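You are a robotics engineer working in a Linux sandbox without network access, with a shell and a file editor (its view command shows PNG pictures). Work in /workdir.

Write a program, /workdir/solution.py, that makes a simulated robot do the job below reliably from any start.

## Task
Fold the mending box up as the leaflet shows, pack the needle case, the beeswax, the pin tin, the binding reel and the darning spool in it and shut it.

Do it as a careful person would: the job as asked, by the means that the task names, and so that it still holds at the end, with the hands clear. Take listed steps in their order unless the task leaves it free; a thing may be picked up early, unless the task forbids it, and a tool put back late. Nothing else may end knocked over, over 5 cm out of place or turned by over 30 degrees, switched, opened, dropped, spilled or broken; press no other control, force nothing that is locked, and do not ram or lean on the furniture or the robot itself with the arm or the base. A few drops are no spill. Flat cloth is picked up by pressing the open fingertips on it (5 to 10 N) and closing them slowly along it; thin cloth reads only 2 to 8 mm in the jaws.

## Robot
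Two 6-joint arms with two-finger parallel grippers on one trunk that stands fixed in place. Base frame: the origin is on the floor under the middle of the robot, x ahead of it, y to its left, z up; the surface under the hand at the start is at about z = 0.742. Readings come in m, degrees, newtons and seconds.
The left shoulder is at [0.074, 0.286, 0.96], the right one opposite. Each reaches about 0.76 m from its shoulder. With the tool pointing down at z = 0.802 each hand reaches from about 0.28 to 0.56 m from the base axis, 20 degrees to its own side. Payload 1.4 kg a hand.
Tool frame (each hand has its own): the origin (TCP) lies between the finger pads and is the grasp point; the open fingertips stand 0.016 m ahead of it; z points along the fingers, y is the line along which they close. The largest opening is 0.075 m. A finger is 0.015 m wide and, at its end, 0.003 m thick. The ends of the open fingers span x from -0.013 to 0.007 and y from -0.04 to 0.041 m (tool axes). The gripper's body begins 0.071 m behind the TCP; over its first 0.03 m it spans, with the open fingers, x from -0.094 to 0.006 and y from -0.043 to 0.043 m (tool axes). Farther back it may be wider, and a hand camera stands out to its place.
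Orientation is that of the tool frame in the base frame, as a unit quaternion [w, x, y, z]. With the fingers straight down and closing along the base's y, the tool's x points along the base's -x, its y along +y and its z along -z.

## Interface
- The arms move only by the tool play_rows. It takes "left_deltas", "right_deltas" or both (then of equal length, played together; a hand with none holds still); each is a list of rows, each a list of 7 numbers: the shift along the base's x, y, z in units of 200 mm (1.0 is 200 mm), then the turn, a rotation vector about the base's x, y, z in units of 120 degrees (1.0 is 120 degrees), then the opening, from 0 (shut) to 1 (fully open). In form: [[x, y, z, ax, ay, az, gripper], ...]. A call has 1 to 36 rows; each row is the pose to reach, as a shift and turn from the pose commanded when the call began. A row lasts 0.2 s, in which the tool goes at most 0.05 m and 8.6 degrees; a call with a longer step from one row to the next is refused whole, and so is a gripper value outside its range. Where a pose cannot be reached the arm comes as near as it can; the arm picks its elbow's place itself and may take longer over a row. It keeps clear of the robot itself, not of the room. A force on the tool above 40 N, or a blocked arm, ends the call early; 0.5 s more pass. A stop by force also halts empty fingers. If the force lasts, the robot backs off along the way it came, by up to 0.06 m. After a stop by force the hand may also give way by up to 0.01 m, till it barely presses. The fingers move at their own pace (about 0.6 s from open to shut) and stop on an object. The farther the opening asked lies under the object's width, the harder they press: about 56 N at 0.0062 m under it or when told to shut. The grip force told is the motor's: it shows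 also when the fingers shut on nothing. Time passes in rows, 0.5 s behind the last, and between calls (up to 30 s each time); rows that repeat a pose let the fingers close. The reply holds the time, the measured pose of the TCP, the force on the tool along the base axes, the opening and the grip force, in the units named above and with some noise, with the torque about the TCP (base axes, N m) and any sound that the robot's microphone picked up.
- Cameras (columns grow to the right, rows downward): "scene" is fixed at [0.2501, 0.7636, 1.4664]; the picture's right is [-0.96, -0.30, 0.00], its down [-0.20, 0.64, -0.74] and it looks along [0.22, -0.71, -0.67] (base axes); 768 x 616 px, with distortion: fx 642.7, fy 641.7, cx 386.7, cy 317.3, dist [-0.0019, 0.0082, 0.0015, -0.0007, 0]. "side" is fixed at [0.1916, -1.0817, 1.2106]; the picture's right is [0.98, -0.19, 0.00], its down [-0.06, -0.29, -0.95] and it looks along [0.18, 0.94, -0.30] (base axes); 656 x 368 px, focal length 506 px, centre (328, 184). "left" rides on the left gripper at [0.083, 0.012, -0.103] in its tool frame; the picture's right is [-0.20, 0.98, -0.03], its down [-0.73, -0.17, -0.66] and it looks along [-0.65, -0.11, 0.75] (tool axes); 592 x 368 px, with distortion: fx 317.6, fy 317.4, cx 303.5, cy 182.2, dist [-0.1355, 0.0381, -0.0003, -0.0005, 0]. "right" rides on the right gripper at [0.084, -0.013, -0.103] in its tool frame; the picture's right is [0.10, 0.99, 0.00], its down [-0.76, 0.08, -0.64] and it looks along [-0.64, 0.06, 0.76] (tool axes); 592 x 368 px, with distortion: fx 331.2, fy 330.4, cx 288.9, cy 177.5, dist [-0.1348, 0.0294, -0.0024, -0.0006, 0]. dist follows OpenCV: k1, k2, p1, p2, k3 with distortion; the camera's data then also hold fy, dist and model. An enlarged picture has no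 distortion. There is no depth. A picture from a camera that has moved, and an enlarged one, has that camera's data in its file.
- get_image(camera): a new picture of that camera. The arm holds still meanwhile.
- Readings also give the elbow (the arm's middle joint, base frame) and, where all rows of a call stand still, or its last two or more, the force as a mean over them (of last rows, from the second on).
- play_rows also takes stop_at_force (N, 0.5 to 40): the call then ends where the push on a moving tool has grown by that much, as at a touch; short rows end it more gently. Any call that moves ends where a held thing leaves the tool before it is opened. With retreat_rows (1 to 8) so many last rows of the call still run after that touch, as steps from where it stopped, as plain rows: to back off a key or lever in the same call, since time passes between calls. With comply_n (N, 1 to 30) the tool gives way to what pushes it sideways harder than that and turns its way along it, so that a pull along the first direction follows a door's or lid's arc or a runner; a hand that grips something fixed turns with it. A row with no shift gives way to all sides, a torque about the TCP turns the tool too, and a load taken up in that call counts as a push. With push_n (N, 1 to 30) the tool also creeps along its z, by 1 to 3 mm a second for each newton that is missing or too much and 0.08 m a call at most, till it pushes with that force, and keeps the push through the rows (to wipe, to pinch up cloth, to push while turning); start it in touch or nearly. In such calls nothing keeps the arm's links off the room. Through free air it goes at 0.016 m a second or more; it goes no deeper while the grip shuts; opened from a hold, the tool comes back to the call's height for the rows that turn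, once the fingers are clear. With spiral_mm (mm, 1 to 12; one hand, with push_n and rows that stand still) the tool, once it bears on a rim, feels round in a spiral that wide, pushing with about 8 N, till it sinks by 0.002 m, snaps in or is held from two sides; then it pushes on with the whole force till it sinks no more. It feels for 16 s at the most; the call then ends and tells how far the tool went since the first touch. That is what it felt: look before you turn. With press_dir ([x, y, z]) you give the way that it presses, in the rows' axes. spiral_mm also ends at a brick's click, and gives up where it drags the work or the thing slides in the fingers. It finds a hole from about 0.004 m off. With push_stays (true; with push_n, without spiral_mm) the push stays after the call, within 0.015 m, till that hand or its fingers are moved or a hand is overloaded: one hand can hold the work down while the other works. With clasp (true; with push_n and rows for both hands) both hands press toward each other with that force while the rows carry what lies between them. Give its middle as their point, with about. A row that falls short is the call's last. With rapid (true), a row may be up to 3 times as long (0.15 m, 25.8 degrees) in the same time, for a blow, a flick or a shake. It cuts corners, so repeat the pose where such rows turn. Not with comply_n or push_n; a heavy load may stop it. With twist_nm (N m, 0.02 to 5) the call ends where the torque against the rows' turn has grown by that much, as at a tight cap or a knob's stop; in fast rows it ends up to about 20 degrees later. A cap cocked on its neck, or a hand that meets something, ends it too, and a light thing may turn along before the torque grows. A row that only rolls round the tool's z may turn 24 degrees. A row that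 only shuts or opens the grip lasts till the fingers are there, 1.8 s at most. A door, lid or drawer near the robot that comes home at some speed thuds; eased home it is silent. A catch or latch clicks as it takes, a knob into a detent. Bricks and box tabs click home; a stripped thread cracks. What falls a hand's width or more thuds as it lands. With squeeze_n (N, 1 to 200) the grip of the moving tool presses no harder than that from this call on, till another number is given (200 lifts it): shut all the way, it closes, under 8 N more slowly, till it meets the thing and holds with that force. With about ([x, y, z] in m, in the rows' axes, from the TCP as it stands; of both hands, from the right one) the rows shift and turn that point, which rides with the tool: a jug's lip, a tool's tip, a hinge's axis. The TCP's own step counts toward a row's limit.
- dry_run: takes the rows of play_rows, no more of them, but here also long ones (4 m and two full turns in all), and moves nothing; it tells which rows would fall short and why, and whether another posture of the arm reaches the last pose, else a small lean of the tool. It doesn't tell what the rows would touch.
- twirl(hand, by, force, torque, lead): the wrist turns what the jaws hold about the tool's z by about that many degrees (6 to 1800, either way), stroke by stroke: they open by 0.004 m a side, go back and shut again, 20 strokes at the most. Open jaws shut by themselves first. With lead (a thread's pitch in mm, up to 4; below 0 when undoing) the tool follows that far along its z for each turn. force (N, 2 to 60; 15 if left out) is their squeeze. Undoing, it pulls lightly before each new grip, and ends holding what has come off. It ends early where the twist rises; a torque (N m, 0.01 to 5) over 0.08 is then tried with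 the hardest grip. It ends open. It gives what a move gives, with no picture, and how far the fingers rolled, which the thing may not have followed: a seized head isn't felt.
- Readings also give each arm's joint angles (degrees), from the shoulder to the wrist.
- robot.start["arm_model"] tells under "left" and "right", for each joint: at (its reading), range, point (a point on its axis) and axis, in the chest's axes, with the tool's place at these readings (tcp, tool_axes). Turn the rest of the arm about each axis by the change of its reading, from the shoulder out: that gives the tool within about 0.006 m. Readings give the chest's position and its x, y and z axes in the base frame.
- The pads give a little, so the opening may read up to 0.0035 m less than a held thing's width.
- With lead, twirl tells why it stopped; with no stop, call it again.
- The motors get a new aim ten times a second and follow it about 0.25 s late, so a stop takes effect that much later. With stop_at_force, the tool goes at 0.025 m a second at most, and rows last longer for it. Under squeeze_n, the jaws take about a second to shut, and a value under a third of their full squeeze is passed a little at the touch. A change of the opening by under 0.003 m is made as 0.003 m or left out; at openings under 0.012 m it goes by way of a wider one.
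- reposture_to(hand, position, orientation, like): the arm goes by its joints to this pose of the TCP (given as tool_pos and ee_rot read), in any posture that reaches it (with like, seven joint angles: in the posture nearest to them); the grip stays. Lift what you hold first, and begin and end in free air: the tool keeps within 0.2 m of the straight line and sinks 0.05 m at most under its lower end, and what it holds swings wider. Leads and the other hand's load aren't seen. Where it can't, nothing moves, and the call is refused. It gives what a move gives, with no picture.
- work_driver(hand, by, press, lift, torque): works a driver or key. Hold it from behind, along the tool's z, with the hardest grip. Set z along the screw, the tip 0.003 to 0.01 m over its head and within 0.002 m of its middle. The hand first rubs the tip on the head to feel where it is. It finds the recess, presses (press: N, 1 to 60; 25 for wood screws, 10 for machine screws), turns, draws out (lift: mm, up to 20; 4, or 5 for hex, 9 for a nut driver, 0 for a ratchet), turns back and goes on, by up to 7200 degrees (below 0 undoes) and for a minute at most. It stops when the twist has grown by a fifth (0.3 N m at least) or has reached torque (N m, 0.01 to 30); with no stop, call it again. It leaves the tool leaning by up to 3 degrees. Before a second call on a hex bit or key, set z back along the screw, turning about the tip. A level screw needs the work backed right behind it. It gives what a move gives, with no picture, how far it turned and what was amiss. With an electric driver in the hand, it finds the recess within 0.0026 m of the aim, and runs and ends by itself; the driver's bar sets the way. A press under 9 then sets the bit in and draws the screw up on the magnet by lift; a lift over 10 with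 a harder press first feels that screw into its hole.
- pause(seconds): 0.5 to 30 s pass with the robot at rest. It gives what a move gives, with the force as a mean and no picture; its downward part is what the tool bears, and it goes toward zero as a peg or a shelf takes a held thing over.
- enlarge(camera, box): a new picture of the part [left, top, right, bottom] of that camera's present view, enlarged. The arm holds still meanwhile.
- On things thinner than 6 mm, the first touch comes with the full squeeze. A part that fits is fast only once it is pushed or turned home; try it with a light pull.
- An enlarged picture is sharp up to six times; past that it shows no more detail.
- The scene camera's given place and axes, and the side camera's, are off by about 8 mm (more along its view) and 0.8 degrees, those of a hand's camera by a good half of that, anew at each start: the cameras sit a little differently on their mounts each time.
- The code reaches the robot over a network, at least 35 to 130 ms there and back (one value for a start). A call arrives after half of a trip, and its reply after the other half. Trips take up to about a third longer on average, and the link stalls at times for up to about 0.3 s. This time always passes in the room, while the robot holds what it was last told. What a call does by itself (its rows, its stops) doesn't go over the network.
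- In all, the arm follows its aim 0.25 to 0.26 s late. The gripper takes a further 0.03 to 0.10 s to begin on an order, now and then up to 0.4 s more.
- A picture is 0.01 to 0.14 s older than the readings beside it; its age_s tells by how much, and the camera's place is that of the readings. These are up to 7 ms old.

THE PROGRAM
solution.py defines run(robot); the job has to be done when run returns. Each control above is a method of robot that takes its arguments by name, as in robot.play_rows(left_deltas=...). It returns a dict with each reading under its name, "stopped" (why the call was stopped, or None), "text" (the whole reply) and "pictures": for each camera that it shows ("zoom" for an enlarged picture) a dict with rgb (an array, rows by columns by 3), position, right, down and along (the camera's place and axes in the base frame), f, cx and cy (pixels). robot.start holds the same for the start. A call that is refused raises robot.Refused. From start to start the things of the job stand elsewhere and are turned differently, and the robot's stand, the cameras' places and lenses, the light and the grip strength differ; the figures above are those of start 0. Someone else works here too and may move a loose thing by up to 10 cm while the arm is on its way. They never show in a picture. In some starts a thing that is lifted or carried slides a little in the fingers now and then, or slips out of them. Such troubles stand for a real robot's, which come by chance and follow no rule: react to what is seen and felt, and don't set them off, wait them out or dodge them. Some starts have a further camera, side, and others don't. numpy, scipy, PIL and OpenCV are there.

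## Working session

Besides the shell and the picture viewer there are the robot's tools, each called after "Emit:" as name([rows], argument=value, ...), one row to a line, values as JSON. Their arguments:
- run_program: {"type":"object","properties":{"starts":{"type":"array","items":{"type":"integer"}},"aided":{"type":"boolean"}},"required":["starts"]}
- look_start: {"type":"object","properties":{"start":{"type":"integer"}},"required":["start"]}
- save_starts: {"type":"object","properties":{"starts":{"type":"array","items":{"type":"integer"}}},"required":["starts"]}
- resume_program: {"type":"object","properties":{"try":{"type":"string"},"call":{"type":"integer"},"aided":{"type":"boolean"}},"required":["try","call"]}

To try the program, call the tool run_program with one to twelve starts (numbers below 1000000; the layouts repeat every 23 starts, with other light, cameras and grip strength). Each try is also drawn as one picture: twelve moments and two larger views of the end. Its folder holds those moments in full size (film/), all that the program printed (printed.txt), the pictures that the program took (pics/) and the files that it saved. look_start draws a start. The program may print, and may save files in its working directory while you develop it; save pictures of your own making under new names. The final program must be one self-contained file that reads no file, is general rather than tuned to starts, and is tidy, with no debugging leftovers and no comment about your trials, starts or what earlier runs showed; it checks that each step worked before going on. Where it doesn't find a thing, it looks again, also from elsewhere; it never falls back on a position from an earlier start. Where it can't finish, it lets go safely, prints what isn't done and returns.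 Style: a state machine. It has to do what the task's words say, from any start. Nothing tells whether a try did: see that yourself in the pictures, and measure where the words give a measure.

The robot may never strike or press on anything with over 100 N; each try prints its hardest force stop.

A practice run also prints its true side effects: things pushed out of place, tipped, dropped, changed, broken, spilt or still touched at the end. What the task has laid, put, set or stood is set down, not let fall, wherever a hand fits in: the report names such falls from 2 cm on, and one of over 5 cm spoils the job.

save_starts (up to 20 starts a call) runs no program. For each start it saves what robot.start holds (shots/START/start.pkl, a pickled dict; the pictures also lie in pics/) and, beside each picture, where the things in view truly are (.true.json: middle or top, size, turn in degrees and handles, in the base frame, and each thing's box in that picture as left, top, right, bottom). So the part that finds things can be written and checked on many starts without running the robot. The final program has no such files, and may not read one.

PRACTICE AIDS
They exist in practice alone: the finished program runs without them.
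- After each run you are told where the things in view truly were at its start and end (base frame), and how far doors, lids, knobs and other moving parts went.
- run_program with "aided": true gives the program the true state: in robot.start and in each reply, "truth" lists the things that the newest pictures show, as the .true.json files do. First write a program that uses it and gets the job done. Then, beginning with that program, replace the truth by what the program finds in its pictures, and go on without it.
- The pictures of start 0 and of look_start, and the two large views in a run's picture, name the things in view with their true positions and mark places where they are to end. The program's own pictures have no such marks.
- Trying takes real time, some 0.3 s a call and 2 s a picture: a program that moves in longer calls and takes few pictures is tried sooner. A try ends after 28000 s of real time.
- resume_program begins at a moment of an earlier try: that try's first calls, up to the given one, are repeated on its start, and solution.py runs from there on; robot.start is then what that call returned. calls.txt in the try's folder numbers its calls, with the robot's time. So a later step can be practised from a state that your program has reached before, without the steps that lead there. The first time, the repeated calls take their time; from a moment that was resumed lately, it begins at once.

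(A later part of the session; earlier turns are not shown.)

```bash
cd /workdir && cat src/job.py src/plan.py
```

```text
# ---------------------------------------------------------------------------------------------
# The job, as a state machine. After every action the next state is read from what was seen.
# ---------------------------------------------------------------------------------------------

POSTURES = [dict(tilt=tilt, bearing=bearing, roll=roll, follow=follow) for tilt, step in ((0, 360), (20, 60), (40, 45))
            for bearing in range(0, 360, step) for roll in range(0, 360, 45) for follow in (0, 0.7)]
State = namedtuple('State', 'task due action tries')


class Job(Hands):
    def __init__(self, robot):
        super().__init__(robot)
        self.ready, self.upset = False, False
        self.squared, self.packed, self.bends, self.tries = set(), set(), {}, Counter()

    def states(self):
        """The states in the leaflet's order: the task, whether it is still due, its action, and how often that may run."""
        def open_tray(due):
            return lambda: not self.box.locked and due()

        return [State('clear the hands', lambda: self.upset, self.recover, 30),
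                State('find the box', lambda: not self.ready, self.prepare, 3),
                State('raise the side walls', open_tray(lambda: self.under(70, SIDES)), self.raise_side, 16),
                State('fold in the ears', self.open_ears, self.fold_ear, 14),
                State('raise the front wall', open_tray(lambda: self.under(14, ['front'])), lambda: self.rock('front', [65], 0), 5),
                State('square the side walls', open_tray(lambda: set(SIDES) - self.squared), self.square_side, 14),
                State('lock the front wall', lambda: not self.box.locked, self.roll_front, 6),
                State('press the tabs home', lambda: self.clicks < 2 and self.tries['press the tabs home'] < 4, self.seat_tabs, 4),
                State('raise the back wall', lambda: self.under(22, ['back']), self.raise_back, 5),
                State('fold the wings and the flap', lambda: not self.lid_down() and self.under(82, WINGS) + self.under(42, ['flap']), self.fold_edge, 14),
                State('pack the items', lambda: len(self.packed) < len(KINDS), self.pack, 20),
                State('shut the lid', lambda: self.box['back'] + self.box['lid'] < 176, self.shut, 5)]

    def run(self):
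        """Go from state to state till nothing is due, or a state has had its tries or runs into the same trouble again and again."""
        troubles = Counter()
        while state := next((state for state in self.states() if state.due()), None):
            if self.tries[state.task] == state.tries or max(troubles.values(), default=0) > 4:
                break
            if self.ready and not self.tries[state.task]: save(self, state.task.split()[0] + '_' + state.task.split()[2])  #D
            self.tries[state.task] += 1
            try:
                state.action()
                self.setbacks *= state.action == self.recover
            except Exception as trouble:
                log('STUCK', state.task, trouble if isinstance(trouble, Stuck) else __import__('traceback').format_exc()); save(self, 'stuck%d' % SPY.n)  #D
                troubles[state.task, str(trouble)] += 1
                self.upset, self.setbacks = True, self.setbacks + 1
        with suppress(Stuck, self.robot.Refused):
            self.let_go()
        final(self)  #D
        if state:
            print('Not done: %s.' % ', '.join(state.task for state in self.states()[1:] if state.due()))
            print(*('Trouble in trying to %s: %s.' % pair for pair in troubles), sep='\n')
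        else:
            print('The box is folded, packed and shut.')

    def under(self, angle, creases):
        return [name for name in creases if self.box[name] < angle]

    def open_ears(self):
        """The ears that are neither folded in nor held by the wall behind them."""
        return [ear for ear in self.under(80, EARS) if self.under(40, ['front' if ear.startswith('ear') else 'back']) and ear in self.box.loose]

    def lid_down(self):
        return self.box['back'] + self.box['lid'] > 135

    def overbend(self, crease, usual, wanted):
        """How far to bend a crease: farther than last time, if it then sprang back a little too far."""
        short = wanted - self.box[crease]
        return np.clip(self.bends.get(crease, 0) + min(short, 10), usual, usual + 20) if short < 22 else usual

    def bend(self, steps):
        plan = self.work(steps)
        self.bends[plan.step.worked[0]] = plan.option.get('angle', 0)

    def recover(self):
        self.let_go()
        if self.ready:
            self.survey(*self.worked)
        self.upset = False

    def prepare(self):
        self.find_blank()
        self.map_ground([self.fixed_shot(min(self.fixed))])
        shots = [shot for arm in self.arms for shot in self.calibrate(arm)]
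        for y in (0.35, 0.1, -0.1):
            shots += self.view_from(vec(0.42, y, self.table), 0.42)
        self.park(*self.arms)
        self.refind_blank()
        self.map_ground(shots + [self.fixed_shot(min(self.fixed))])
        self.seek_items(KINDS)
        self.ground.mark_board(self.items.values())
        show_ground(self, shots)  #D
        self.ready = True

    def raise_side(self):
        """A flat side wall gives no hold; so one of its ears is lifted first, and the wall swung up by that in two goes."""
        steps = []
        for side in self.under(70, SIDES):
            ears = ['ear' + side[-1], 'rear' + side[-1]]
            if self.box[side] < 25 and len(self.under(18, ears)) == 2:
                steps += [Step(ear_lift, choices(ear=[ear], flip=FLIPS, follow=[0.35]), [ear], pin=(20, FLOOR)) for ear in ears]
            else:
                ear = max(ears, key=self.box.angles.get)
                angle, backward, dwell = (85, 0, 0) if self.box[side] < 25 else (152, 12, 10)
                options = choices(ear=[ear], twist=(0, 12, 24, 36), skew=range(-50, 71, 15), flip=FLIPS, angle=[angle], backward=[backward])
                steps.append(Step(side_fold, options, [side, ear], dwell))
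        self.work(steps)

    def fold_ear(self):
        self.bend([Step(ear_fold, [dict(posture, ear=ear, angle=self.overbend(ear, 153, 89)) for posture in POSTURES], [ear], 8, (12, FLOOR))
                   for ear in self.open_ears()])
        self.squared.clear()

    def rock(self, crease, angles, dwell):
        options = choices(crease=[crease], side=SIDES, along=(40, 28), skew=(0, 10, 20, 30, 38, 42, 46), flip=FLIPS, angle=angles)
        self.work([Step(rocking, options, [crease], dwell)])

    def raise_back(self):
        self.rock('back', (90, 84, 78), 10)

    def square_side(self):
        steps = [carry_step([side], [], [95 - self.box[side]], worked=[side], dwell=5) for side in SIDES if side not in self.squared]
        self.squared.update(self.work(steps).step.worked)

    def roll_front(self):
        """The narrow top cannot be told from the inner wall by sight, but it is always the first to bend."""
        curl = self.box['top'] + self.box['inner']
        top = min(0.9 * curl, 56)
        self.box = self.box.bent(top=top, inner=curl - top)
        self.squared, self.clicks = set(), 0
        options = choices(x=(-30, 0, 30), skew=(-40, -20, 0, 20, 40), flip=FLIPS, tilt=(20, 30, 40))
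        try:
            self.work([Step(rolling, options, ['front', 'inner'], pin=(25, list(itertools.product((-50, -25, 0, 25, 50), (10, 35)))))])
        except Cramped:
            self.raise_back()  # With its lid off the table the carton needs less room.

    def seat_tabs(self):
        x, force = [(0, 22), (50, 26), (-50, 26), (0, 30)][self.tries['press the tabs home'] - 1]
        self.work([Step(seating, choices(x=[x], force=[force], skew=(-20, 0, 20), roll=range(0, 360, 30)), ['front'])])

    def fold_edge(self):
        """Wings take two goes, as the wrist cannot turn far enough for one."""
        bends = [('flap', self.overbend('flap', 108, 52), 0)] if self.box['flap'] < 42 else []
        bends += [(wing, 100, 0) if self.box[wing] < 30 else (wing, self.overbend(wing, 150, 89), 10) for wing in self.under(82, WINGS)]
        self.bend([Step(edge_fold, choices(panel=[panel], along=(-40, 40), skew=range(-60, 61, 15), flip=FLIPS, twist=(0, 18, 35),
                                           sink=(0, 20, 40) if panel == 'flap' else (0, 25), angle=[angle]), [panel], dwell) for panel, angle, dwell in bends])

    def pack(self):
        """Pack the item that is hardest to reach; after the last one, see that all lie where the lid can shut over them."""
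        self.worked, left = (), [name for name in KINDS if name not in self.packed]
        found = set(left) - set(self.seek_items(left))
        if not found:
            raise Stuck('the %s is nowhere to be seen' % left[0])
        name = max(sorted(found), key=lambda name: min(np.linalg.norm(self.items[name].T[:3, 3] - arm.base) for arm in self.arms))
        self.transfer(name)
        self.packed.add(name)
        if len(self.packed) == len(KINDS):
            unseen = self.spot_items(KINDS, self.view_from(self.box.at(0, 0), 0.26))
            if unseen:
                self.seek_items(unseen)
            self.packed = {name for name, item in self.items.items() if stowed(self.box, item)}
            self.survey()

    def shut(self):
        def team_at(*terms):
            if self.box not in stocks:
                stocks[self.box] = [Repertoire(self.box, step) for step in steps]
            return self.duet(stocks[self.box][0], stocks[self.box][1:], *terms)

        stocks, skews = {}, range(-45, 46, 15)
        steps = [Step(lid_push, choices(x=(-30, 0, 30), tilt=(30, 40, 52), bearing=range(120, 241, 20), roll=(-30, 0, 30, 150, 180, 210))),
                 Step(steadying, choices(depth=(8, 10, 13), skew=skews, flip=FLIPS)), Step(tucking, choices(x=(-25, 0, 25), skew=skews, flip=FLIPS))]
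        push, hold, tuck = self.arrange(team_at)
        self.worked = ('back', 'lid', 'flap')
        self.lower_lid(push, hold)
        self.tuck_flap(push, tuck)
        self.survey('back', 'lid')


def run(robot):
    robot = spy(robot)  #D
    Job(robot).run()


class Repertoire:
    """All the ways of one step, as arrays, with what each leaves between the hand and the carton."""

    def __init__(self, box, step):
        made = [(option, *step.script(box, **option)) for option in step.options]
        made = [m for m in made if m[2] < 1]
        self.box, self.step, self.options, self.cost = box, step, [m[0] for m in made], np.array([m[2] for m in made])
        self.ways = [m[1] for m in made]
        self.T, self.gap, self.push = (np.array([[getattr(s, field) for s in way] for way in self.ways]) for field in ('T', 'gap', 'push'))
        self.known = {}

    def hand_ease(self, arm, k):
        """1 or more where the hand has ample room beside the carton and over the table; 0 where it has none."""
        if (arm, k) not in self.known:
            B = arm.hand_balls(self.T[k], self.gap[k])
            gaps = panel_gaps(np.array([s.box.stack for s in self.ways[k]]), B)
            gaps[:, :FINGERS] += np.array([[name in s.touch for name in NAMES] for s in self.ways[k]])[:, None]
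            gaps = np.minimum(gaps.min(2), B[..., 2] - B[..., 3] - self.box.T[2, 3] + (np.arange(B.shape[1]) < PADS) * 0.008)
            self.known[arm, k] = min(gaps[:, :PADS].min() / 0.003, gaps[:, PADS:].min() / 0.012)
        return self.known[arm, k]

    def raised(self, k):
        """Where the carton's edges swing up high in one of the ways."""
        if k not in self.known:
            P = np.array([s.box.outline()[::5] for s in self.ways[k]])
            self.known[k] = P[P[..., 2] > np.maximum(P[0, :, 2] + 0.01, self.box.T[2, 3] + 0.05)]
        return self.known[k]


PLACES = np.moveaxis(np.mgrid[0.22:0.55:0.02, 0:0.45:0.02, -217.5:76:7.5], 0, -1)
Plan = namedtuple('Plan', 'merit arm step option pin swept')


class Planner(Watcher):
    """Chooses an arm and a way for a step, and a place where the other hand can hold the carton down meanwhile."""

    setbacks = 0

    def offers(self, stock, M, arm, least):
        """The ways that an arm can take with the carton moved by M, the likeliest first. Setbacks shuffle them, so that tries differ."""
        reached = arm.reach(M @ stock.T)
        leaned = reached + arm.lean(reached, stock.push @ M[:3, :3].T)
        eases = np.minimum(np.minimum(arm.spare(reached), arm.spare(leaned)).min(1) / (10 * DEG), 1)
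        if stock.step.script is not picking:  # Without a look from the hand, a stretched arm is not exact enough.
            eases = np.minimum(eases, np.maximum(4 * arm.amends(reached)[1].min(1) - 3, 0.28))
        eases -= (eases - 0.25) * min(0.2 * self.setbacks, 0.7) * np.random.default_rng((self.setbacks, len(arm.side))).random(len(eases))
        smooth = np.abs(np.diff(reached, axis=1)).max((1, 2)) < 70 * DEG
        for k in sorted(np.where((eases > 0.25) & smooth)[0], key=lambda k: stock.cost[k] - eases[k]):
            bound, ease, Q, sent = eases[k] - stock.cost[k], eases[k], reached[k], leaned[k]
            if bound < least:
                return
            ease = min(ease, stock.hand_ease(arm, k), 1)
            if ease > max(0.25, least + stock.cost[k]):
                B = np.array([arm.balls(q, stock.gap[k]) for q in (Q, sent)])
                links, P = B[0, :, :LINKS], apply(M, stock.raised(k))
                low = min(panel_gaps(M @ np.array([s.box.stack for s in stock.ways[k]]), links).min(), (links[..., 2] - links[..., 3]).min() - self.table)
                swing = np.minimum(P[:, 0] - 0.14, lookup(self.ground.tall, P)).min(initial=1)
                ease = min(ease, min(self.room(arm, B[0]).min() - 0.01, self.own_room(arm, B[1]).min() - 0.01, low, swing) / 0.02)
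                if ease > max(0.25, least + stock.cost[k]):
                    yield bound, ease, k, np.concatenate(B)

    def pins(self, arm, box, force, spots):
        """Postures in which shut fingertips can press the carton down, the room they have, and their balls."""
        rows = np.array(list(itertools.product(range(len(spots)), (0, 20, 35, 50), (-35, 0, 35), (-100, -50, 0, 50, 100))))
        P = apply(box.T, np.c_[spots, np.full(len(spots), 1.5)] * MM)[rows[:, 0]]
        yaw = np.arctan2(*(P - arm.base)[:, 1::-1].T)
        T = arm.chain(np.c_[-arm.mirror * yaw, 0 * yaw, 0 * yaw, (rows[:, 1:] * (-1, 1, 1) + (180, 90, 0)) * DEG])[0]
        T[:, :3, 3] = P - T[:, :3, :3] @ TIP - UP * ((blade(np.eye(4), 0) - TIP) @ T[:, 2, :3].T).min(0)[:, None]
        Q, above = arm.reach(T), arm.reach(pose(p=0.04 * UP) @ T)
        sent = Q + arm.lean(Q, -force * UP)
        ease = np.min([arm.spare(q) / (10 * DEG) for q in (Q, sent, above)] + [2.4 - 1.7 * np.abs((sent - Q) / MOST_LEAN).max(1)], 0)
        T, Q, sent, ease = (a[ease > 0.25] for a in (T, Q, sent, ease))
        B = np.stack([arm.balls(Q, 0.0), arm.balls(sent, 0.0)], 1)
        if len(B):
            gaps = panel_gaps(box.stack, B[:, 0])
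            gaps[:, LINKS:LINKS + PADS, 0] = 1
            room = np.minimum(self.room(arm, B[:, 0]), self.own_room(arm, B[:, 1]))
            ease = np.min([ease, (room - 0.01) / 0.02, gaps.min((1, 2)) / 0.016 - 0.15, 1.3 * -T[:, 2, 2] - 0.2], 0)
        best = np.argsort(-ease)[:(ease > 0.25).sum()]
        return T[best], ease[best], B[best]

    def plan(self, stock, M=np.eye(4), least=-1.0, enough=9.0, arms=None, avoid=None):
        """The best plan, or None. Its merit is over `least`; the search ends at one that has `enough`."""
        best = None
        for arm in (arms or self.arms) if stock.ways else ():
            pins = None
            for bound, ease, k, B in itertools.islice(self.offers(stock, M, arm, least), 8 if stock.step.pin else None):
                if best and best.merit >= min(bound, enough):
                    break
                pin, swept = None, bulk(B[::2]).reshape(-1, 4)
                if avoid is not None:
                    ease = min(ease, (ball_gap(swept, avoid) - 0.008) / 0.025)
                if stock.step.pin:
                    pins = T, pin_ease, P = pins or self.pins(self.other(arm), stock.box.placed(M @ stock.box.T), *stock.step.pin)
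                    between = ball_gap(bulk(P).reshape(len(P), -1, 4), swept) if len(T) else -np.ones(1)
                    if between.max() < -0.06:
                        break
                    likely = np.argsort(-np.minimum(pin_ease, between / 0.03))[:4]
                    both = np.minimum(pin_ease[likely], (ball_gap(P[likely], B.reshape(-1, 4)).min(1) - 0.012) / 0.025)
                    ease, pin = min(ease, both.max()), T[likely[both.argmax()]]
                if ease > 0.25 and ease - stock.cost[k] > least:
                    least = ease - stock.cost[k]
                    best = Plan(least, arm, stock.step, stock.options[k], pin, swept)
        return best

    def duet(self, lead, seconds, *terms):
        """Plans for one arm to take the lead, and the other one the rest while it keeps clear of the first; or None."""
        firsts = filter(None, (self.plan(lead, *terms, arms=[arm]) for arm in self.arms))
        return best_team([first] + [self.plan(stock, *terms, arms=[self.other(first.arm)], avoid=first.swept) for stock in seconds] for first in firsts)

    def elbow_room(self, places):
        """For each place, how far the carton would be from what stands about, and its tray from the table's edge."""
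        def spread(local):
            x, y = level_axes(places[..., 2] * DEG)
            return places[..., None, :] * (1, 1, 0) + local[:, :1] * x[..., None, :] + local[:, 1:2] * y[..., None, :]

        local = apply(inv(self.box.T), self.box.outline()[::5])
        P, loose = spread(local), [np.linalg.norm(CELLS - item.T[:2, 3], axis=2) - 0.03 for item in self.loose_items()]
        tiers = np.minimum.accumulate([self.ground.tall - 0.01, np.min([self.ground.tall] + loose, 0), self.ground.board])
        about = np.select([local[:, 2] > 0.055, local[:, 2] > 0.02], [lookup(tier, P) for tier in tiers[:2]], lookup(tiers[2], P))
        room = np.minimum(about, P[..., 0] - np.where(local[:, 2] > 0.03, 0.14, 0.08)).min(-1)
        return np.minimum(room, lookup(self.ground.edge, spread(np.array(mirrored((0.07, -0.1), (0.07, 0.1))))).min(-1) + 0.02)

    def better_place(self, team_at, turning):
        """A route for the carton to a place where the work is easy. `team_at(M, least, enough)` gives the plans for it moved by M."""
        here = vec(*self.box.T[:2, 3], wrap(heading(self.box.T) + 1.2) / DEG - 1.2 / DEG)
        node = start = np.unravel_index(np.linalg.norm((PLACES - here) / (0.02, 0.02, 7.5), axis=3).argmin(), PLACES.shape[:3])
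        places = PLACES + (here - PLACES[start]) * (0, 0, 1)
        room = np.where(turning | (np.arange(places.shape[2]) == start[2]), self.elbow_room(places), -1)
        toll = np.maximum(0.025 - room, 0) ** 2 * 8000
        effort, hop = np.full(room.shape, 1e6), np.linalg.norm(np.mgrid[-1:2, -1:2, -1:2], axis=0)
        effort[start] = 0
        for _ in range(70):
            effort = np.minimum(effort, ndimage.grey_erosion(effort, structure=-hop, mode='nearest') + toll)
        best, likely = -0.8, np.argwhere((room > 0.018) & (np.indices(room.shape)[:2] % (1 + turning) == 0).all(0))
        for k in sorted(map(tuple, likely), key=lambda k: effort[k]):
            least, merit = max(best + 0.015 * effort[k] + 0.05, -0.1), 0.7
            for turn in (0, -4, 4):
                team = least < merit and team_at(self.place(places[k] + (0, 0, turn)) @ inv(self.box.T), least, merit)
                merit = min(merit, worth(team))
            if merit > least:
                best, node = merit - 0.015 * effort[k], k
        log('place', places[node], best, effort[node], room[node])  #D
        route = []
        while node != start:
            route.append(places[node])
            around = [tuple(np.clip(np.add(node, d), 0, np.subtract(room.shape, 1))) for d in itertools.product((-1, 0, 1), repeat=3)]
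            node = min((k for k in around if k != node), key=lambda k: effort[k] + math.dist(k, node))
        route = np.array([here] + route[::-1])
        route[1:-1] = (route[:-2] + route[1:-1] + route[2:]) / 3
        return [self.place(p) for p in route[:0:-2][::-1]]

    def place(self, where):
        return pose(rot(UP * where[2] * DEG), (*where[:2], self.table + THICK / 2))


def worth(team):
    return min(plan.merit for plan in team) if team and all(team) else -9


def best_team(teams):
    return max((team for team in teams if worth(team) > -9), key=worth, default=None)


def bulk(B):
    """The few balls that make up most of an arm."""
    return B[..., np.r_[5:LINKS, LINKS + PADS:B.shape[-2]:4, LINKS, -7, -6], :]
```

```bash
cd /workdir && cat src/hands.py
```

```text
# ---------------------------------------------------------------------------------------------
# Carrying out the steps
# ---------------------------------------------------------------------------------------------

# worked: the creases that it bends. dwell: seconds to hold the bend. pin: the other hand's force, and where it may press.
Step = namedtuple('Step', 'script options worked dwell pin', defaults=((), 0, None))
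FLIPS = (1, -1)
WIDTHS = dict(grip=(1, 13), press=(1, 28), nip=(24, 43))
FLOOR = list(itertools.product((-60, 0, 60), (-45, 0, 45)))
SLOTS = [(0, 2), (-46, -27), (46, -27), (-46, 31), (46, 31)]


def carry_step(panels, route, twists=(0,), **more):
    return Step(carrying, choices(panel=panels, along=(-40, 0, 40), twist=twists, skew=(-45, -20, 0, 20, 45), flip=FLIPS, route=[route]), **more)


class Hands(Planner):
    def __init__(self, robot):
        super().__init__(robot)
        self.worked = ()

    def way(self, plan):
        return plan.step.script(self.box, **plan.option)[0]

    def arrange(self, team_at):
        """The plans that `team_at` gives, after sliding the carton to where it gives good ones if need be."""
        for moves in range(7):
            team = team_at(np.eye(4), -1, 9)
            if worth(team) > (0.3 if moves == 0 else 0.15 - 0.15 * moves):
                return team
            plan = self.slide_plan(team_at, True) or not self.box.locked and self.slide_plan(team_at, False)
            if not plan:
                break
            self.perform(plan)
        if plan:
            raise Stuck('the box does not get to where the hands can work on it')
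        if not team:
            raise Cramped('there is no room for the hands')
        return team

    def slide_plan(self, team_at, turning):
        """A plan for sliding the carton as far toward a better place as one hold allows, or None. It takes a grip to turn it."""
        def steps(route):
            if turning:
                return carry_step(walls, route), Step(towing, choices(ear=ears, tilt=(0, -20, 20), flip=FLIPS, route=[route]))
            return Step(dragging, choices(spot=FLOOR[::2], tilt=(10, 35), bearing=range(0, 360, 90), roll=range(0, 360, 90), route=[route])),

        box = self.box
        walls = [side for side in SIDES if box[side] > 30] + ['front'] * box.locked
        ears = [ear for ear in EARS if 18 < box[ear] < 50 and box[PANELS[ear]['parent']] < 6]
        route = self.better_place(team_at, turning) if walls or ears or not turning else []
        for least, length in itertools.product((0.3, -0.3), range(len(route), 0, -1)):
            for step in steps(route[:length]):
                plan = self.plan(Repertoire(box, step), least=least)
                if plan:
                    return plan

    def work(self, steps):
        """Do whichever of these steps comes easiest."""
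        def team_at(*terms):
            if self.box not in stocks:
                stocks[self.box] = [Repertoire(self.box, step) for step in steps]
            return best_team([self.plan(stock, *terms)] for stock in stocks[self.box])

        stocks = {}
        plan, = self.arrange(team_at)
        self.perform(plan)
        return plan

    def approach(self, plan):
        """Bring the hand to its first station, and give its way for the carton as it is seen from there."""
        log('==', plan.step.script.__name__, plan.arm.side, *['%s=%s' % kv for kv in plan.option.items() if kv[0] not in ('route', 'item', 'others')], plan.merit)  #D
        first = self.way(plan)[0]
        self.travel(plan.arm, plan.arm.reach(first.T), first.gap)
        self.glance(plan.arm)
        return self.way(plan)

    def go(self, arm, way, *phases, speed=0.06, **options):
        self.follow({arm: [(s.T, s.gap, s.push) for s in way if s.phase in phases]}, speed, **options)

    def bear(self, arm, stations):
        """Push through the stations, with as much force as it takes to keep up with them."""
        extra = 0
        for s in stations:
            usual, way = np.linalg.norm(s.push), unit(s.push)
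            for _ in range(4):
                force = usual + np.clip(extra, -usual, 5)
                self.move(arm, shifted(s.T, GIVE * force * way), gap=s.gap, push=force * way, speed=0.04)
                lag = apply(arm.aim, TIP) - arm.tip
                extra = force - usual + 230 * lag @ way
                if lag @ way < 3 * MM or force == usual + 5:
                    break
            trace(self, arm, s)  #D
            if lag @ way > 3 * MM and np.linalg.norm(lag) > 0.018:
                raise Stuck('the card is jammed')

    def lock(self, arm, stations):
        """Work the pinched double wall shut over the floor, then drag it down until its tabs click. The other hand holds against it."""
        def strain(s):
            counter = pinning - 0.3 * s.push * (1, 1, 0)
            self.follow({arm: [(shifted(s.T, GIVE * s.push), s.gap, s.push)], other: [(other.aim, 0.0, counter)]})
            self.take(self.robot.pause(seconds=0.8))

        other = self.other(arm)
        pinning = other.push
        for down in (2, -10, 12, -10, 12, 0):
            strain(stations[0]._replace(gap=0.0, push=self.box.along(0, -15, -down)))
            if arm.width < 0.011:
                break
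        if not 0.006 < arm.width < 0.011:
            raise Stuck('the double wall does not close')
        for s in stations:
            if self.clicks < 2:
                strain(s)
                trace(self, arm, s)  #D
        strain(stations[0]._replace(push=np.zeros(3)))

    def perform(self, plan):
        """Carry out a plan for one hand, and see what has come of it."""
        arm, other, step = plan.arm, self.other(plan.arm), plan.step
        if not step.pin:
            self.park(other, clear_of=[plan.swept])
        else:
            self.park(arm, clear_of=[other.balls(other.reach(plan.pin), 0.0)])
            self.travel(other, other.reach(shifted(plan.pin, 0.04 * UP)), 0.0)
            self.move(other, shifted(plan.pin, 0.004 * UP), speed=0.05)
            self.move(other, push=-step.pin[0] * UP)
        way, self.worked = self.approach(plan), step.worked
        try:
            for phase in dict.fromkeys(s.phase for s in way[1:]):
                part = [s for s in way if s.phase == phase]
                if phase in ('bend', 'raise', 'roll') and part[0].push.any():
                    self.bear(arm, part)
                elif phase == 'nip':
                    self.move(arm, gap=0.0, squeeze_n=6)
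                    self.take(self.robot.pause(seconds=1))
                elif phase == 'tow':
                    self.move(arm, *[s.T for s in part], speed=0.06)
                elif phase == 'lock':
                    self.lock(arm, part)
                else:
                    self.go(arm, way, phase, speed=0.03 if phase in ('meet', 'grip', 'press') else 0.06, squeeze_n=6 if step.script is towing and phase != 'leave' else 200)
                    if phase in ('grip', 'bend', 'lift', 'press'): trace(self, arm, part[-1])  #D
                if phase == 'near':
                    self.settle(arm)
                if phase == 'drag':
                    self.settle(arm, within=3 * MM, free={arm: np.eye(3)[:2]})
                if phase in WIDTHS and not WIDTHS[phase][0] < arm.width / MM < WIDTHS[phase][1]:
                    raise Stuck('the fingers missed the card')
                if phase in ('bend', 'carry') and step.dwell:
                    self.take(self.robot.pause(seconds=step.dwell))
        finally:
            reached = min(reversed(part), key=lambda s: np.dot(apart(s.T, arm.T), (1, 0.1))).box
            self.adopt(reached if step.script in (carrying, towing, dragging) else reached.placed(self.box.T))
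        if step.pin:
            self.park(arm)
            self.move(other)
            self.move(other, shifted(other.aim, 0.04 * UP))
        self.survey(*step.worked)

    def let_go(self):
        """Put back whatever is held, and take both hands away from the work; one that pins the carton goes last."""
        if self.source and self.source[0].width > 0.012:
            arm, way = self.source
            self.travel(arm, arm.reach(way[0].T))
            self.move(arm, way[2].T)
        self.source = None
        for arm in sorted(self.arms, key=lambda arm: -arm.push[2]):
            if self.clearances(arm, arm.q[None], arm.width).min() < 0.03:
                gap = min(arm.width + 0.016, OPEN) if arm.gap < arm.width - MM else arm.gap
                with suppress(Stuck):
                    self.play({arm: [(arm.q, gap, np.zeros(3))]}, 0.05, squeeze_n=200)
                ways = [np.clip(arm.reach(shifted(backed(arm.T, back), (ahead, 0, up))), arm.low, arm.high)
                        for back, ahead, up in ((0.055, 0, 0), (0.035, 0, 0.025), (0, 0, 0.055), (0, 0.03, 0.055))]
                room = [np.minimum(self.clearances(arm, np.linspace(arm.q, q, 8), gap), 0.01).sum() for q in ways]
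                self.play({arm: [(ways[np.argmax(room)], gap, np.zeros(3))]}, 0.07)
            self.park(arm)

    def transfer(self, name, looks=3):
        """Take an item from wherever it is and set it down in the carton. Where the hand finds it elsewhere, it plans again."""
        def team_at(*terms):
            if self.box not in stocks:
                stocks[self.box] = []
                for tilt, yaws in itertools.product((0, 15, -15, 30, -30, 42, -42), [range(0, 360, 15)] if item.round else [(0, 180), (90, 270)]):
                    pick = Repertoire(self.box, Step(picking, choices(item=[item], yaw=yaws, tilt=[tilt], play=(18, 10), others=[others()])))
                    picks = list(filter(None, (self.plan(pick, arms=[arm]) for arm in self.arms)))
                    options = choices(item=[item], yaw=yaws[:1], tilt=[tilt], slot=SLOTS, turn=range(0, 360, 30), others=[others()])
                    stocks[self.box] += itertools.product(picks, [Repertoire(self.box, Step(stowing, options))] if picks else [])
            return best_team([pick, self.plan(stock, *terms, arms=[pick.arm])] for pick, stock in stocks[self.box] if pick.merit > terms[1])

        def others():
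            return [other for other in self.items.values() if other.name != name]

        item, stocks = self.items[name], {}
        self.mind(but=name)
        pick, stow = self.arrange(team_at)
        arm, way = pick.arm, self.way(pick)
        log('== pack', name, arm.side, *['%s=%s' % kv for p in (pick, stow) for kv in p.option.items() if kv[0] not in ('item', 'others')], pick.merit, stow.merit)  #D
        self.park(self.other(arm), clear_of=[pick.swept, stow.swept])
        self.travel(arm, arm.reach(way[0].T), way[0].gap)
        shot = self.hand_shot(arm)
        unseen = self.spot_items([name], [shot]) and self.spot_items([name], self.views_of(item.T[None, :3, 3], 0.11))
        self.mind(but=name)
        seen = self.items[name]
        turn = wrap(2 * (heading(seen.T) - heading(item.T))) / 2
        elsewhere = apart(seen.T, item.T)[0] > 0.012 or abs(turn) > 15 * DEG and not item.round
        if elsewhere and looks > 1:
            return self.transfer(name, looks - 1)
        if elsewhere or unseen and shot.shows(item.balls[:, :3], shot.T).mean() > 0.9:
            raise Stuck('the %s has been moved' % name)
        seen = seen.placed(pose(rot(UP * turn * (not item.round)) @ item.T[:3, :3], (*seen.T[:2, 3], item.T[2, 3])))
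        way = picking(self.box, **{**pick.option, 'item': seen})[0]
        self.go(arm, way, 'near')
        self.settle(arm)
        self.go(arm, way, 'meet', speed=0.04)
        self.settle(arm, within=1.5 * MM)
        self.move(arm, gap=0.0, squeeze_n=14)
        self.take(self.robot.pause(seconds=1))
        log('  grip', arm.width / MM, seen.size / MM)  #D
        if arm.width < 0.012:
            raise Stuck('the fingers missed the %s' % name)
        self.source = arm, way
        self.go(arm, way, 'lift')
        self.travel(arm, arm.reach(self.way(stow)[0].T), margin=0.02)
        self.glance()
        over, near, down, _ = self.way(stow)
        self.move(arm, over.T, near.T, speed=0.06)
        self.settle(arm)
        self.move(arm, shifted(down.T, -3 * MM * UP), speed=0.03)
        if arm.width < 0.012:
            raise Stuck('the %s has slipped out' % name)
        self.source = None
        self.move(arm, gap=arm.width + 9 * MM, speed=0.01)
        self.items[name] = item.placed(self.box.T @ pose(rot(UP * stow.option['turn'] * DEG), vec(*stow.option['slot'], 1.5) * MM))
        self.move(arm, over.T, speed=0.06, squeeze_n=200)
        self.mind()

    def lower_lid(self, push, hold):
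        """One hand steadies the tray while the other brings the lid over until its wings are between the walls."""
        self.park(push.arm, clear_of=[hold.swept])
        steady = self.approach(hold)
        self.go(hold.arm, steady, 'near')
        self.settle(hold.arm)
        self.go(hold.arm, steady, 'meet', 'hold', speed=0.03)
        way = self.approach(push)
        self.go(push.arm, way, 'near')
        self.settle(push.arm)
        self.bear(push.arm, [s for s in way if s.phase == 'raise'])
        self.bear(push.arm, [s for s in way if s.phase == 'lower'])
        self.go(hold.arm, steady, 'leave', speed=0.03)
        self.box = self.box.bent(back=90, lid=58)

    def tuck_flap(self, push, tuck):
        """The second hand takes over the lid, and tucks the flap in while the first stands behind the carton."""
        one, two = push.arm, tuck.arm
        result = find_carton(self.box, self.views_of(self.box.outline(), 0.02) + [self.hand_shot(two)], 0.016, 6, ['lid'])
        check_box(self, result, [], self.box, 'lowered', [])  #D
        if share(result.found)[0] > 50 and share(result.found)[1] > 0.5:
            self.adopt(self.box.placed(result.box.T))
        two.bias = np.zeros(3)
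        way, behind = self.approach(tuck), self.way(push)
        self.go(two, way, 'near')
        self.settle(two)
        self.go(two, way, 'hold', speed=0.03)
        self.go(one, behind, 'round')
        self.settle(one)
        brace, = (s.T for s in behind if s.phase == 'brace')
        self.move(one, brace, speed=0.03)
        back, unloaded = self.box.along(0, 1), (one.bias, two.bias)
        for s in way:
            if s.phase == 'free':
                one.bias, two.bias = unloaded
            if s.phase in ('tuck', 'free', 'shut', 'press'):
                counter = -back * max(s.push @ back, 0)
                self.follow({two: [(shifted(s.T, GIVE * s.push), s.gap, s.push)], one: [(shifted(brace, GIVE * counter), 0.0, counter)]}, 0.03)
                if s.phase == 'tuck':
                    self.settle(one, two, within=1.5 * MM, free={one: [back], two: [back, UP]})
                trace(self, two, s)  #D
        self.take(self.robot.pause(seconds=8))
        self.go(one, behind, 'leave')
        self.go(two, way, 'ease', 'leave')
        self.box = self.box.bent(back=88, lid=93, flap=86)
```

```bash
cd /workdir && cat src/watch.py src/debug.py
```

```text
# ---------------------------------------------------------------------------------------------
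# Looking: calibration on the flat blank, then keeping track of the carton and the items
# ---------------------------------------------------------------------------------------------


class Watcher(Bench):
    def all_balls(self):
        return np.vstack([arm.balls(arm.q, arm.width) for arm in self.arms])

    def hand_shot(self, arm):
        pic = self.robot.get_image(camera=arm.side)['pictures'][arm.side]
        return Shot(pic, arm.camera(arm.q), self.all_balls(), (0.25 * DEG, MM), self.white.get(arm.side))

    def fixed_shot(self, camera, points=None):
        """A fixed camera's picture, enlarged round the points if there are any."""
        view = self.fixed[camera]
        if points is None:
            pic = self.robot.get_image(camera=camera)['pictures'][camera]
        else:
            U, size = np.nan_to_num(view.project(points)), vec(view.w, view.h)
            half = size * np.clip(((np.ptp(U, axis=0) + 30) / size).max(), 0.2, 0.95) / 2
            middle = np.clip((U.max(0) + U.min(0)) / 2, half, size - half)
            pic = self.robot.enlarge(camera=camera, box=[int(v) for v in (*(middle - half), *(middle + half))])['pictures']['zoom']
        return Shot(pic, view.T, self.all_balls(), (0.05 * DEG, MM), self.white.get(camera))

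    def register(self, camera):
        """Find a fixed camera's true pose from the flat blank. Tells whether it sees enough of it."""
        for points in (None, self.box.outline()):
            shot = self.fixed_shot(camera, points)
            shot.slack = np.repeat((0.8 * DEG, 20 * MM), 3)
            if points is None:
                shot.T = shot.swing_onto(self.box, 3)
            _, (self.fixed[camera].T,), found, _ = fit(self.box, [shot])
        count, part = share(found)
        log('register', camera, count, part)  #D
        if count > 100 and part > 0.7:
            self.white[camera] = shot.card_colour(self.box)
        return camera in self.white

    def find_blank(self):
        """Find the flat blank, and with it the table's height and the fixed cameras' true poses."""
        for _ in PARKING:
            self.park(*self.arms)
            for camera in sorted(self.fixed):
                shot = self.fixed_shot(camera)
                shot.slack = np.repeat((0.8 * DEG, 8 * MM), 3)
                box, _, found, _ = fit(search_blank(shot, self.table), [shot], place=(0, 0, 0.1, 0.03, 0.03, 0.008), radii=(8, 6, 4, 3, 2))
                count, part = share(found)
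                log('blank', camera, count, part)  #D
                if count > 120 and part > 0.7:
                    self.box, self.table = box, box.T[2, 3] - THICK / 2
                    self.fixed = {name: view for name, view in self.fixed.items() if self.register(name)}
                    return
            for arm in self.arms:
                arm.parking.append(arm.parking.pop(0))
        raise Stuck('the flat box is nowhere to be seen')

    def refind_blank(self):
        """Follow the flat blank with a fixed camera; returns how far it has moved."""
        before = self.box
        shot = self.fixed_shot(min(self.fixed), before.outline())
        box, _, found, _ = fit(before, [shot], place=(0, 0, 0.1, 0.03, 0.03, 0), radii=(14, 8, 5, 3, 2))
        if share(found)[1] < 0.8:
            shot = self.fixed_shot(min(self.fixed))
            box, _, found, _ = fit(search_blank(shot, before.T[2, 3]), [shot], place=(0, 0, 0.1, 0.03, 0.03, 0))
        if share(found)[0] < 60 or share(found)[1] < 0.65:
            return None
        self.box = box
        return np.linalg.norm(box.outline() - before.outline(), axis=1).max()

    def telling_postures(self, arm, count):
        """Postures whose pictures of the blank together tell most about the arm's errors."""
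        lens, nudges, offers = Shot(self.lenses[arm.side]), np.diag(ERROR_SPREAD) * 0.01, []
        lens.dark[:] = 0
        back = inv(self.box.T)
        tries = self.random.uniform(vec(-35, 0, 40, -15, 50, -110), vec(85, 80, 140, 82, 130, 110), (60000, 6)) * DEG
        others = self.other(arm).balls(self.other(arm).goal, OPEN)
        for q, T in zip(tries, arm.chain(tries)[0]):
            x, y, z = apply(back, T[:3, 3])
            short = np.linalg.norm((T[:3, 3] - arm.base)[:2]) - np.linalg.norm((self.box.T[:3, 3] - arm.base)[:2])
            if not 0.075 < z < 0.2 or T[2, 2] > -0.6 or math.hypot(x, y) > 0.27 or short > 0.09:
                continue
            lens.balls = arm.balls(q, OPEN)
            index, flat, U, n, _ = lens.edges(self.box, arm.camera(q))
            if len(U) < 130 or min(self.room(arm, lens.balls), ball_gap(lens.balls, others)) < 0.03:
                continue
            P, tip = self.box.carry(index, flat), apply(arm.true_chain(q)[0], TIP)
            J = np.nan_to_num([((lens.project(P, arm.camera(q, arm.errors + d)) - U) * n).sum(1) * 100 for d in nudges])
            K = np.array([apply(arm.true_chain(q, arm.errors + d)[0], TIP) - tip for d in nudges])
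            offers.append((q, J @ J.T / 30, K @ K.T))
            if len(offers) == 120:
                break
        if len(offers) < count:
            raise Stuck('the %s camera gets no good view of the box' % arm.side)
        known, weight, chosen = np.eye(len(nudges)), sum(o[2] for o in offers), []
        for _ in range(count):
            q, gain, _ = offers.pop(int(np.argmin([np.trace(np.linalg.solve(known + o[1], weight)) for o in offers])))
            known = known + gain
            chosen.append(q)
        return sorted(chosen, key=lambda q: q[5])

    def sight(self, arm, q):
        """Go to a posture and find the blank's edges in the hand camera's picture."""
        self.travel(arm, q, OPEN)
        shot = self.hand_shot(arm)
        shot.slack = np.repeat((3 * DEG, 15 * MM), 3)
        shot.T = shot.swing_onto(self.box, 8)
        found, = fit(self.box, [shot], radii=(12, 8, 5, 3, 2)).found
        count, part = share([found])
        if count > 60 and part > 0.75:
            return arm.q.copy(), shot, self.box, {key: value[found['good']][::2] for key, value in found.items()}

    def calibrate(self, arm):
        """Find the errors of an arm's readings and of its camera's mount, with the blank as the target. Gives the shots."""
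        def misses(x, sightings):
            return [shot.misses(box, arm.camera(q, ERROR_USUAL + x * ERROR_SPREAD), found) for q, shot, box, found in sightings]

        def solve(sightings):
            x = least_squares(lambda x: np.r_[np.concatenate(misses(x, sightings)) / 3, x], np.zeros(len(ERROR_USUAL))).x
            return x, np.array([np.sqrt((r ** 2).mean()) for r in misses(x, sightings)])

        sightings = []
        for count in (11, 8, 8):
            for q in self.telling_postures(arm, count):
                seen = self.sight(arm, q)
                if seen is None or solve(sightings + [seen])[1].max() > 1.5:
                    self.refind_blank()
                    seen = self.sight(arm, q)
                if seen:
                    x, rms = solve(sightings + [seen])
                    if rms.max() < 2:
                        sightings.append(seen)
                        arm.errors = ERROR_USUAL + x * ERROR_SPREAD
            self.park(arm)
            if (self.refind_blank() or 0) > 2 * MM:
                sightings, arm.errors = [], ERROR_USUAL.copy()
            if len(sightings) >= 9:
                log('cal', arm.side, len(sightings), rms, arm.errors[:8] / DEG, arm.errors[8:11] / MM, arm.errors[11:14] / DEG, arm.errors[14:17] / MM)  #D
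                self.white[arm.side] = np.median([shot.card_colour(box) for _, shot, box, _ in sightings], 0)
                for q, shot, box, _ in sightings:
                    shot.T, shot.white = arm.camera(q), shot.card_colour(box)
                return [shot for _, shot, _, _ in sightings]
        raise Stuck('the %s arm could not be calibrated' % arm.side)

    def view_from(self, point, distance, bearing=None):
        """A list with a hand camera's shot of the point, or an empty one where neither hand can see it."""
        for arm in sorted(self.arms, key=lambda arm: np.linalg.norm(arm.base - point - (0 if bearing is None else 0.2 * level_axes(bearing)[0]))):
            self.park(self.other(arm))
            q = self.vantage(arm, point, distance, bearing)
            if q is not None:
                self.travel(arm, q, OPEN)
                return [self.hand_shot(arm)]
        return []

    def views_of(self, points, margin):
        around = points[:, None] + margin * np.vstack([np.eye(3), -np.eye(3)[:2]])
        return [self.fixed_shot(camera, around.reshape(-1, 3)) for camera in self.fixed]

    def map_ground(self, shots):
        self.ground = Ground(self.box, shots)
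        self.spot_items(KINDS, shots)
        self.ground.mark_board(self.items.values())

    def level(self, point):
        """The height of whatever an item at this point would stand on; None where there can be none."""
        if self.contains(point):
            return self.table + THICK
        if lookup(self.ground.edge, point) > 0 and min(np.linalg.norm((point - arm.base)[:2]) for arm in self.arms) < 0.75:
            return self.table + BOARD * (lookup(self.ground.taken, point) < 0.008)

    def spot_items(self, names, shots, tips=()):
        """Look for these items in the shots, lying as before or tipped by `tips`; returns the names of those that are not there."""
        missing = []
        for name in names:
            known = [self.items[name]] if name in self.items else self.items.values()
            near = np.mean([item.T[:3, 3] for item in known], 0) if known else None
            item = find_item(name, shots, self.table, self.level, near, [self.items[name].tipped if name in self.items else 0, *tips])
            item = check_item(self, name, item, shots)  #D
            if item:
                self.items[name] = item
            else:
                missing.append(name)
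        self.mind()
        return missing

    def seek_items(self, names):
        """Look for these items, on any face, from one place after another; returns the names of those that stay unseen."""
        self.park(*self.arms)
        last = np.array([item.T[:3, 3] for name, item in self.items.items() if name in names or len(self.items) < len(KINDS)] or [vec(0.45, -0.1, self.table)])
        names = self.spot_items(names, self.views_of(last, 0.11), TIPS)
        for point, distance, bearing in ((None, 0.22, None), (None, 0.3, math.pi), (self.box.at(0, 0), 0.28, None), (vec(0.4, 0, self.table), 0.4, None)):
            for name in list(names)[:None if point is None else 1]:
                if name in names:
                    there = self.items[name].T[:3, 3] if name in self.items else last.mean(0)
                    names = self.spot_items(names, self.view_from(there if point is None else point, distance, bearing), TIPS)
        for x, y in itertools.product((0.3, 0.5), (0.1, -0.15, 0.35)):
            if names:
                self.park(*self.arms)
                names = self.spot_items(names, self.views_of(vec(x, y, self.table)[None], 0.15), TIPS)
        return names

    def survey(self, *worked):
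        """Find the carton with the arms out of the way, looking from more sides while it or a crease just worked is in doubt."""
        self.park(*self.arms)
        guess, extra = self.box, []
        shots = self.views_of(guess.outline(), 0.04)
        for bearing, reach, turn in ((None, 0.14, 40), (-2.0, 0.14, 40), (2.0, 0.2, 180), (math.pi, 0, 0), (None, 0, 0)):
            result = find_carton(guess, shots + extra, 0.032, 12, worked)
            if share(result.found)[1] < 0.7 and reach:
                wide = self.views_of(guess.outline(), reach) + extra
                moved = search_place(guess, wide, reach, turn)
                if np.dot(apart(moved.T, result.box.T), (1, 0.1)) > 0.01 and credit(moved, wide).sum() > credit(guess.placed(result.box.T), wide).sum():
                    guess, shots = moved, self.views_of(moved.outline(), 0.04)
                    result = find_carton(guess, shots + extra, 0.012, 4, worked)
            count, part = share(result.found)
            unsure = [name for name in result.box.loose if in_doubt(result, shots + extra, name, name in worked)]
            check_box(self, result, shots + extra, guess, worked, unsure)  #D
            if count > 120 and part > 0.7 and result.doubt['floor'] < 1.5 and not unsure or len(extra) == 4:
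                break
            extra += self.view_from(result.box.outline()[EDGE_OF == NAMES.index(unsure[0])].mean(0) if unsure else result.box.at(0, 40), 0.28, bearing)
        if count < 80 or part < 0.5:
            raise Stuck('the box is not to be made out')
        self.adopt(result.box)
        mend_box(self)  #D

    def glance(self, *arms):
        """Make sure, with the hands at the work, that the carton has stayed where it was."""
        shots = self.views_of(self.box.outline(), 0.02) + [self.hand_shot(arm) for arm in arms]
        result = fit(self.box, shots, (0, 0, 0.02, 0.003, 0.003, 0), dict.fromkeys(NAMES[1:], 0.5), (6, 4, 3, 2))
        count, part = share(result.found)
        check_box(self, result, shots, self.box, 'glance', [])  #D
        if count > 50 and part > 0.55:
            self.adopt(result.box)
        elif sum(len(f['good']) for f in result.found) > 100 and part < 0.45:
            raise Stuck('the box has been moved')

import pickle, time as _time
np.set_printoptions(linewidth=200, suppress=True, precision=2)
class Spy:
    """dev wrapper: counts calls, keeps truth"""
    def __init__(s, robot):
        s.r = robot; s.start = robot.start; s.Refused = robot.Refused; s.n = 0; s.truth = {}; s.last = None; s.clock = 0
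    def __getattr__(s, name):
        def f(**kw):
            s.n += 1
            r = getattr(s.r, name)(**kw); s.last = r; s.clock = r.get('clock', s.clock)
            if name in ('play_rows', 'pause'): s.truth = {}
            elif 'truth' in r: s.truth.update({t['name'].replace('mending box ', ''): t for t in r['truth']})
            odd = [l for l in r['text'].splitlines() if not l.startswith(('left_', 'right_', 'clock', 'chest', 'taken', 'stops so far')) and 'joints allow' not in l and 'times; it' not in l]
            if odd: log('  REPLY', odd)
            return r
        return f
SPY = None
def log(*a):
    with open('log.txt', 'a') as f: print('[%d %.0fs]' % (SPY.n, SPY.clock) if SPY else '', *[round(float(x), 2) if isinstance(x, (float, np.floating)) else x for x in a], file=f)
def spy(robot):
    global SPY
    SPY = Spy(robot); return SPY
TRUE = {'left side': 'sideL', 'right side': 'sideR', 'left front ear': 'earL', 'right front ear': 'earR', 'left back ear': 'rearL', 'right back ear': 'rearR', 'front wall': 'front', 'wall top': 'top', 'inner wall': 'inner', 'back wall': 'back', 'lid': 'lid', 'left lid wing': 'wingL', 'right lid wing': 'wingR', 'lid flap': 'flap'}
def true_angles(): return {TRUE[k]: t['now'] for k, t in SPY.truth.items() if k in TRUE}
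def tell(*a):
    b = SPY.truth.get('mending box', {})
    log(*a, '| TRUE', b.get('centre'), b.get('yaw'), b.get('tilt'), ' '.join('%s=%g' % kv for kv in sorted(true_angles().items()) if kv[1]))
def plain(o):
    if isinstance(o, dict): return {k: plain(v) for k, v in o.items()}
    if isinstance(o, (list, tuple)): return (list if isinstance(o, list) else tuple)(plain(v) for v in o)
    if isinstance(o, Arm): return {'__arm': o.side}
    if type(o).__name__ in ('Carton', 'View', 'Shot', 'Item', 'Ground'): return {'__c': type(o).__name__, 'd': plain({k: v for k, v in o.__dict__.items() if k not in ('colour', 'pale', 'dark', 'grain')})}
    return o
def unplain(o, arms):
    if isinstance(o, dict):
        if '__arm' in o: return arms[o['__arm']]
        if '__c' in o:
            c = globals()[o['__c']]; x = c.__new__(c); x.__dict__.update(unplain(o['d'], arms))
            return Item(x.name, x.T, x.scale, getattr(x, 'tipped', 0)) if c is Item else x
        return {k: unplain(v, arms) for k, v in o.items()}
    if isinstance(o, (list, tuple)): return type(o)(unplain(v, arms) for v in o)
    return o
def save(b, name):
    d = plain({k: v for k, v in b.__dict__.items() if k != 'robot'})
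    pickle.dump((d, {a.side: a.__dict__ for a in b.arms}, SPY.n), open('ck_%s.pkl' % name, 'wb')); log('SAVED', name)
def load(path, cls, robot=None):
    d, ad, n = pickle.load(open(path, 'rb')); arms = {}
    for k, v in ad.items(): arms[k] = Arm.__new__(Arm); arms[k].__dict__.update({'push': np.zeros(3), **v})
    b = cls.__new__(cls); b.__dict__.update(unplain(d, arms))
    b.tries = Counter(b.tries)
    if robot: b.robot = spy(robot); SPY.n = n
    return b
def local(b, P): return apply(inv(b.box.T), P) / MM

MEND = False
def true_pose(t): return pose(rot(UP * t['yaw'] * DEG), t['centre'])
def true_box(b):
    if 'mending box' not in SPY.truth or not hasattr(b, 'off'): return None
    T = b.off @ true_pose(SPY.truth['mending box']); T[2, 3] = b.box.T[2, 3]
    return Carton(T, {**b.box.angles, **true_angles()})
def jpeg(shots):
    out = plain(shots)
    for s in out: s['d']['rgb'] = cv2.imencode('.webp', s['d']['rgb'], [cv2.IMWRITE_WEBP_QUALITY, 101])[1]
    return out
def check_box(b, r, shots, guess, worked, unsure):
    t = true_box(b); e = ''
    if t: e = 'ERR %.1fmm %.1f ' % tuple(np.divide(apart(t.T, r.box.T), (MM, DEG))) + ' '.join('%s%+.0f' % (k, r.box[k] - v) for k, v in true_angles().items() if abs(r.box[k] - v) > 4) + ' tilt' * (SPY.truth['mending box'].get('tilt', 0) > 1)
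    log('  ' + (worked if isinstance(worked, str) else 'survey (%.3f %.3f %.0f) ' % (*r.box.T[:2, 3], heading(r.box.T) / DEG) + ' '.join('%s=%.0f' % (k, r.box[k]) for k in worked)), '%d %.2f' % share(r.found), *unsure, e)
    pickle.dump(dict(plain(dict(true=t, known=list(true_angles()), guess=guess, worked=worked, got=r.box)), shots=jpeg(shots)), open('look_%04d.pkl' % SPY.n, 'wb'))
def mend_box(b):
    t = true_box(b)
    if t and MEND and (apart(t.T, b.box.T)[0] > .006 or any(abs(b.box[k] - v) > 9 for k, v in true_angles().items() if k not in ('top', 'inner'))): log('MENDED'); b.box = t
def check_item(b, name, item, shots):
    t = SPY.truth.get(name)
    if hasattr(b, 'off'):
        e = (item.T[:3, 3] + UP * item.size[2] / 2 - apply(b.off, t['centre'])) / MM if t and item else np.zeros(3)
        if not item or np.abs(e).max() > 5 or item.tipped:
            log('  item', name, item and item.note, e); pickle.dump(dict(plain(dict(true=t, box=b.box, table=b.table)), shots=jpeg(shots)), open('item_%04d.pkl' % SPY.n, 'wb'))
    return item
def show_ground(b, shots):
    s = b.fixed_shot(min(b.fixed)); g = b.ground
    if 'mending box' in SPY.truth: b.off = b.box.T @ inv(true_pose(SPY.truth['mending box']))
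    im = sample(s.rgb, s.project(np.dstack([CELLS, 0 * CELLS[..., 0] + b.table]))) // 2
    im[g.edge < 0, 2] += 100; im[g.board < 0, 1] += 100; im[g.tall < 0, 0] += 120; cv2.imwrite('ground.png', im[::-1, ::-1, ::-1])
    pickle.dump(dict(plain(dict(box=b.box, items=b.items, truth=SPY.truth)), shots=jpeg(shots + [s])), open('ground.pkl', 'wb')); log('items', len(b.items))
def trace(b, arm, s):
    if not hasattr(b, 'off'): return
    b.robot.get_image(camera=min(b.fixed))
    log('    .', s.phase, 'err', (arm.tip - apply(arm.aim, TIP)) @ b.box.T[:3, :3] / MM, 'F %.1f w %.1f' % (np.linalg.norm(arm.push), arm.width / MM), *[('pin', np.round((o.tip - apply(o.aim, TIP)) @ b.box.T[:3, :3] / MM).tolist()) for o in [b.other(arm)] if s.phase == 'lock'],
        ' '.join('%s=%.0f/%.0f' % (k, v, s.box[k]) for k, v in sorted(true_angles().items()) if abs(v - b.box[k]) > 4 or abs(v - s.box[k]) > 4))
def final(b):
    b.robot.get_image(camera='scene'); tell('END')
```

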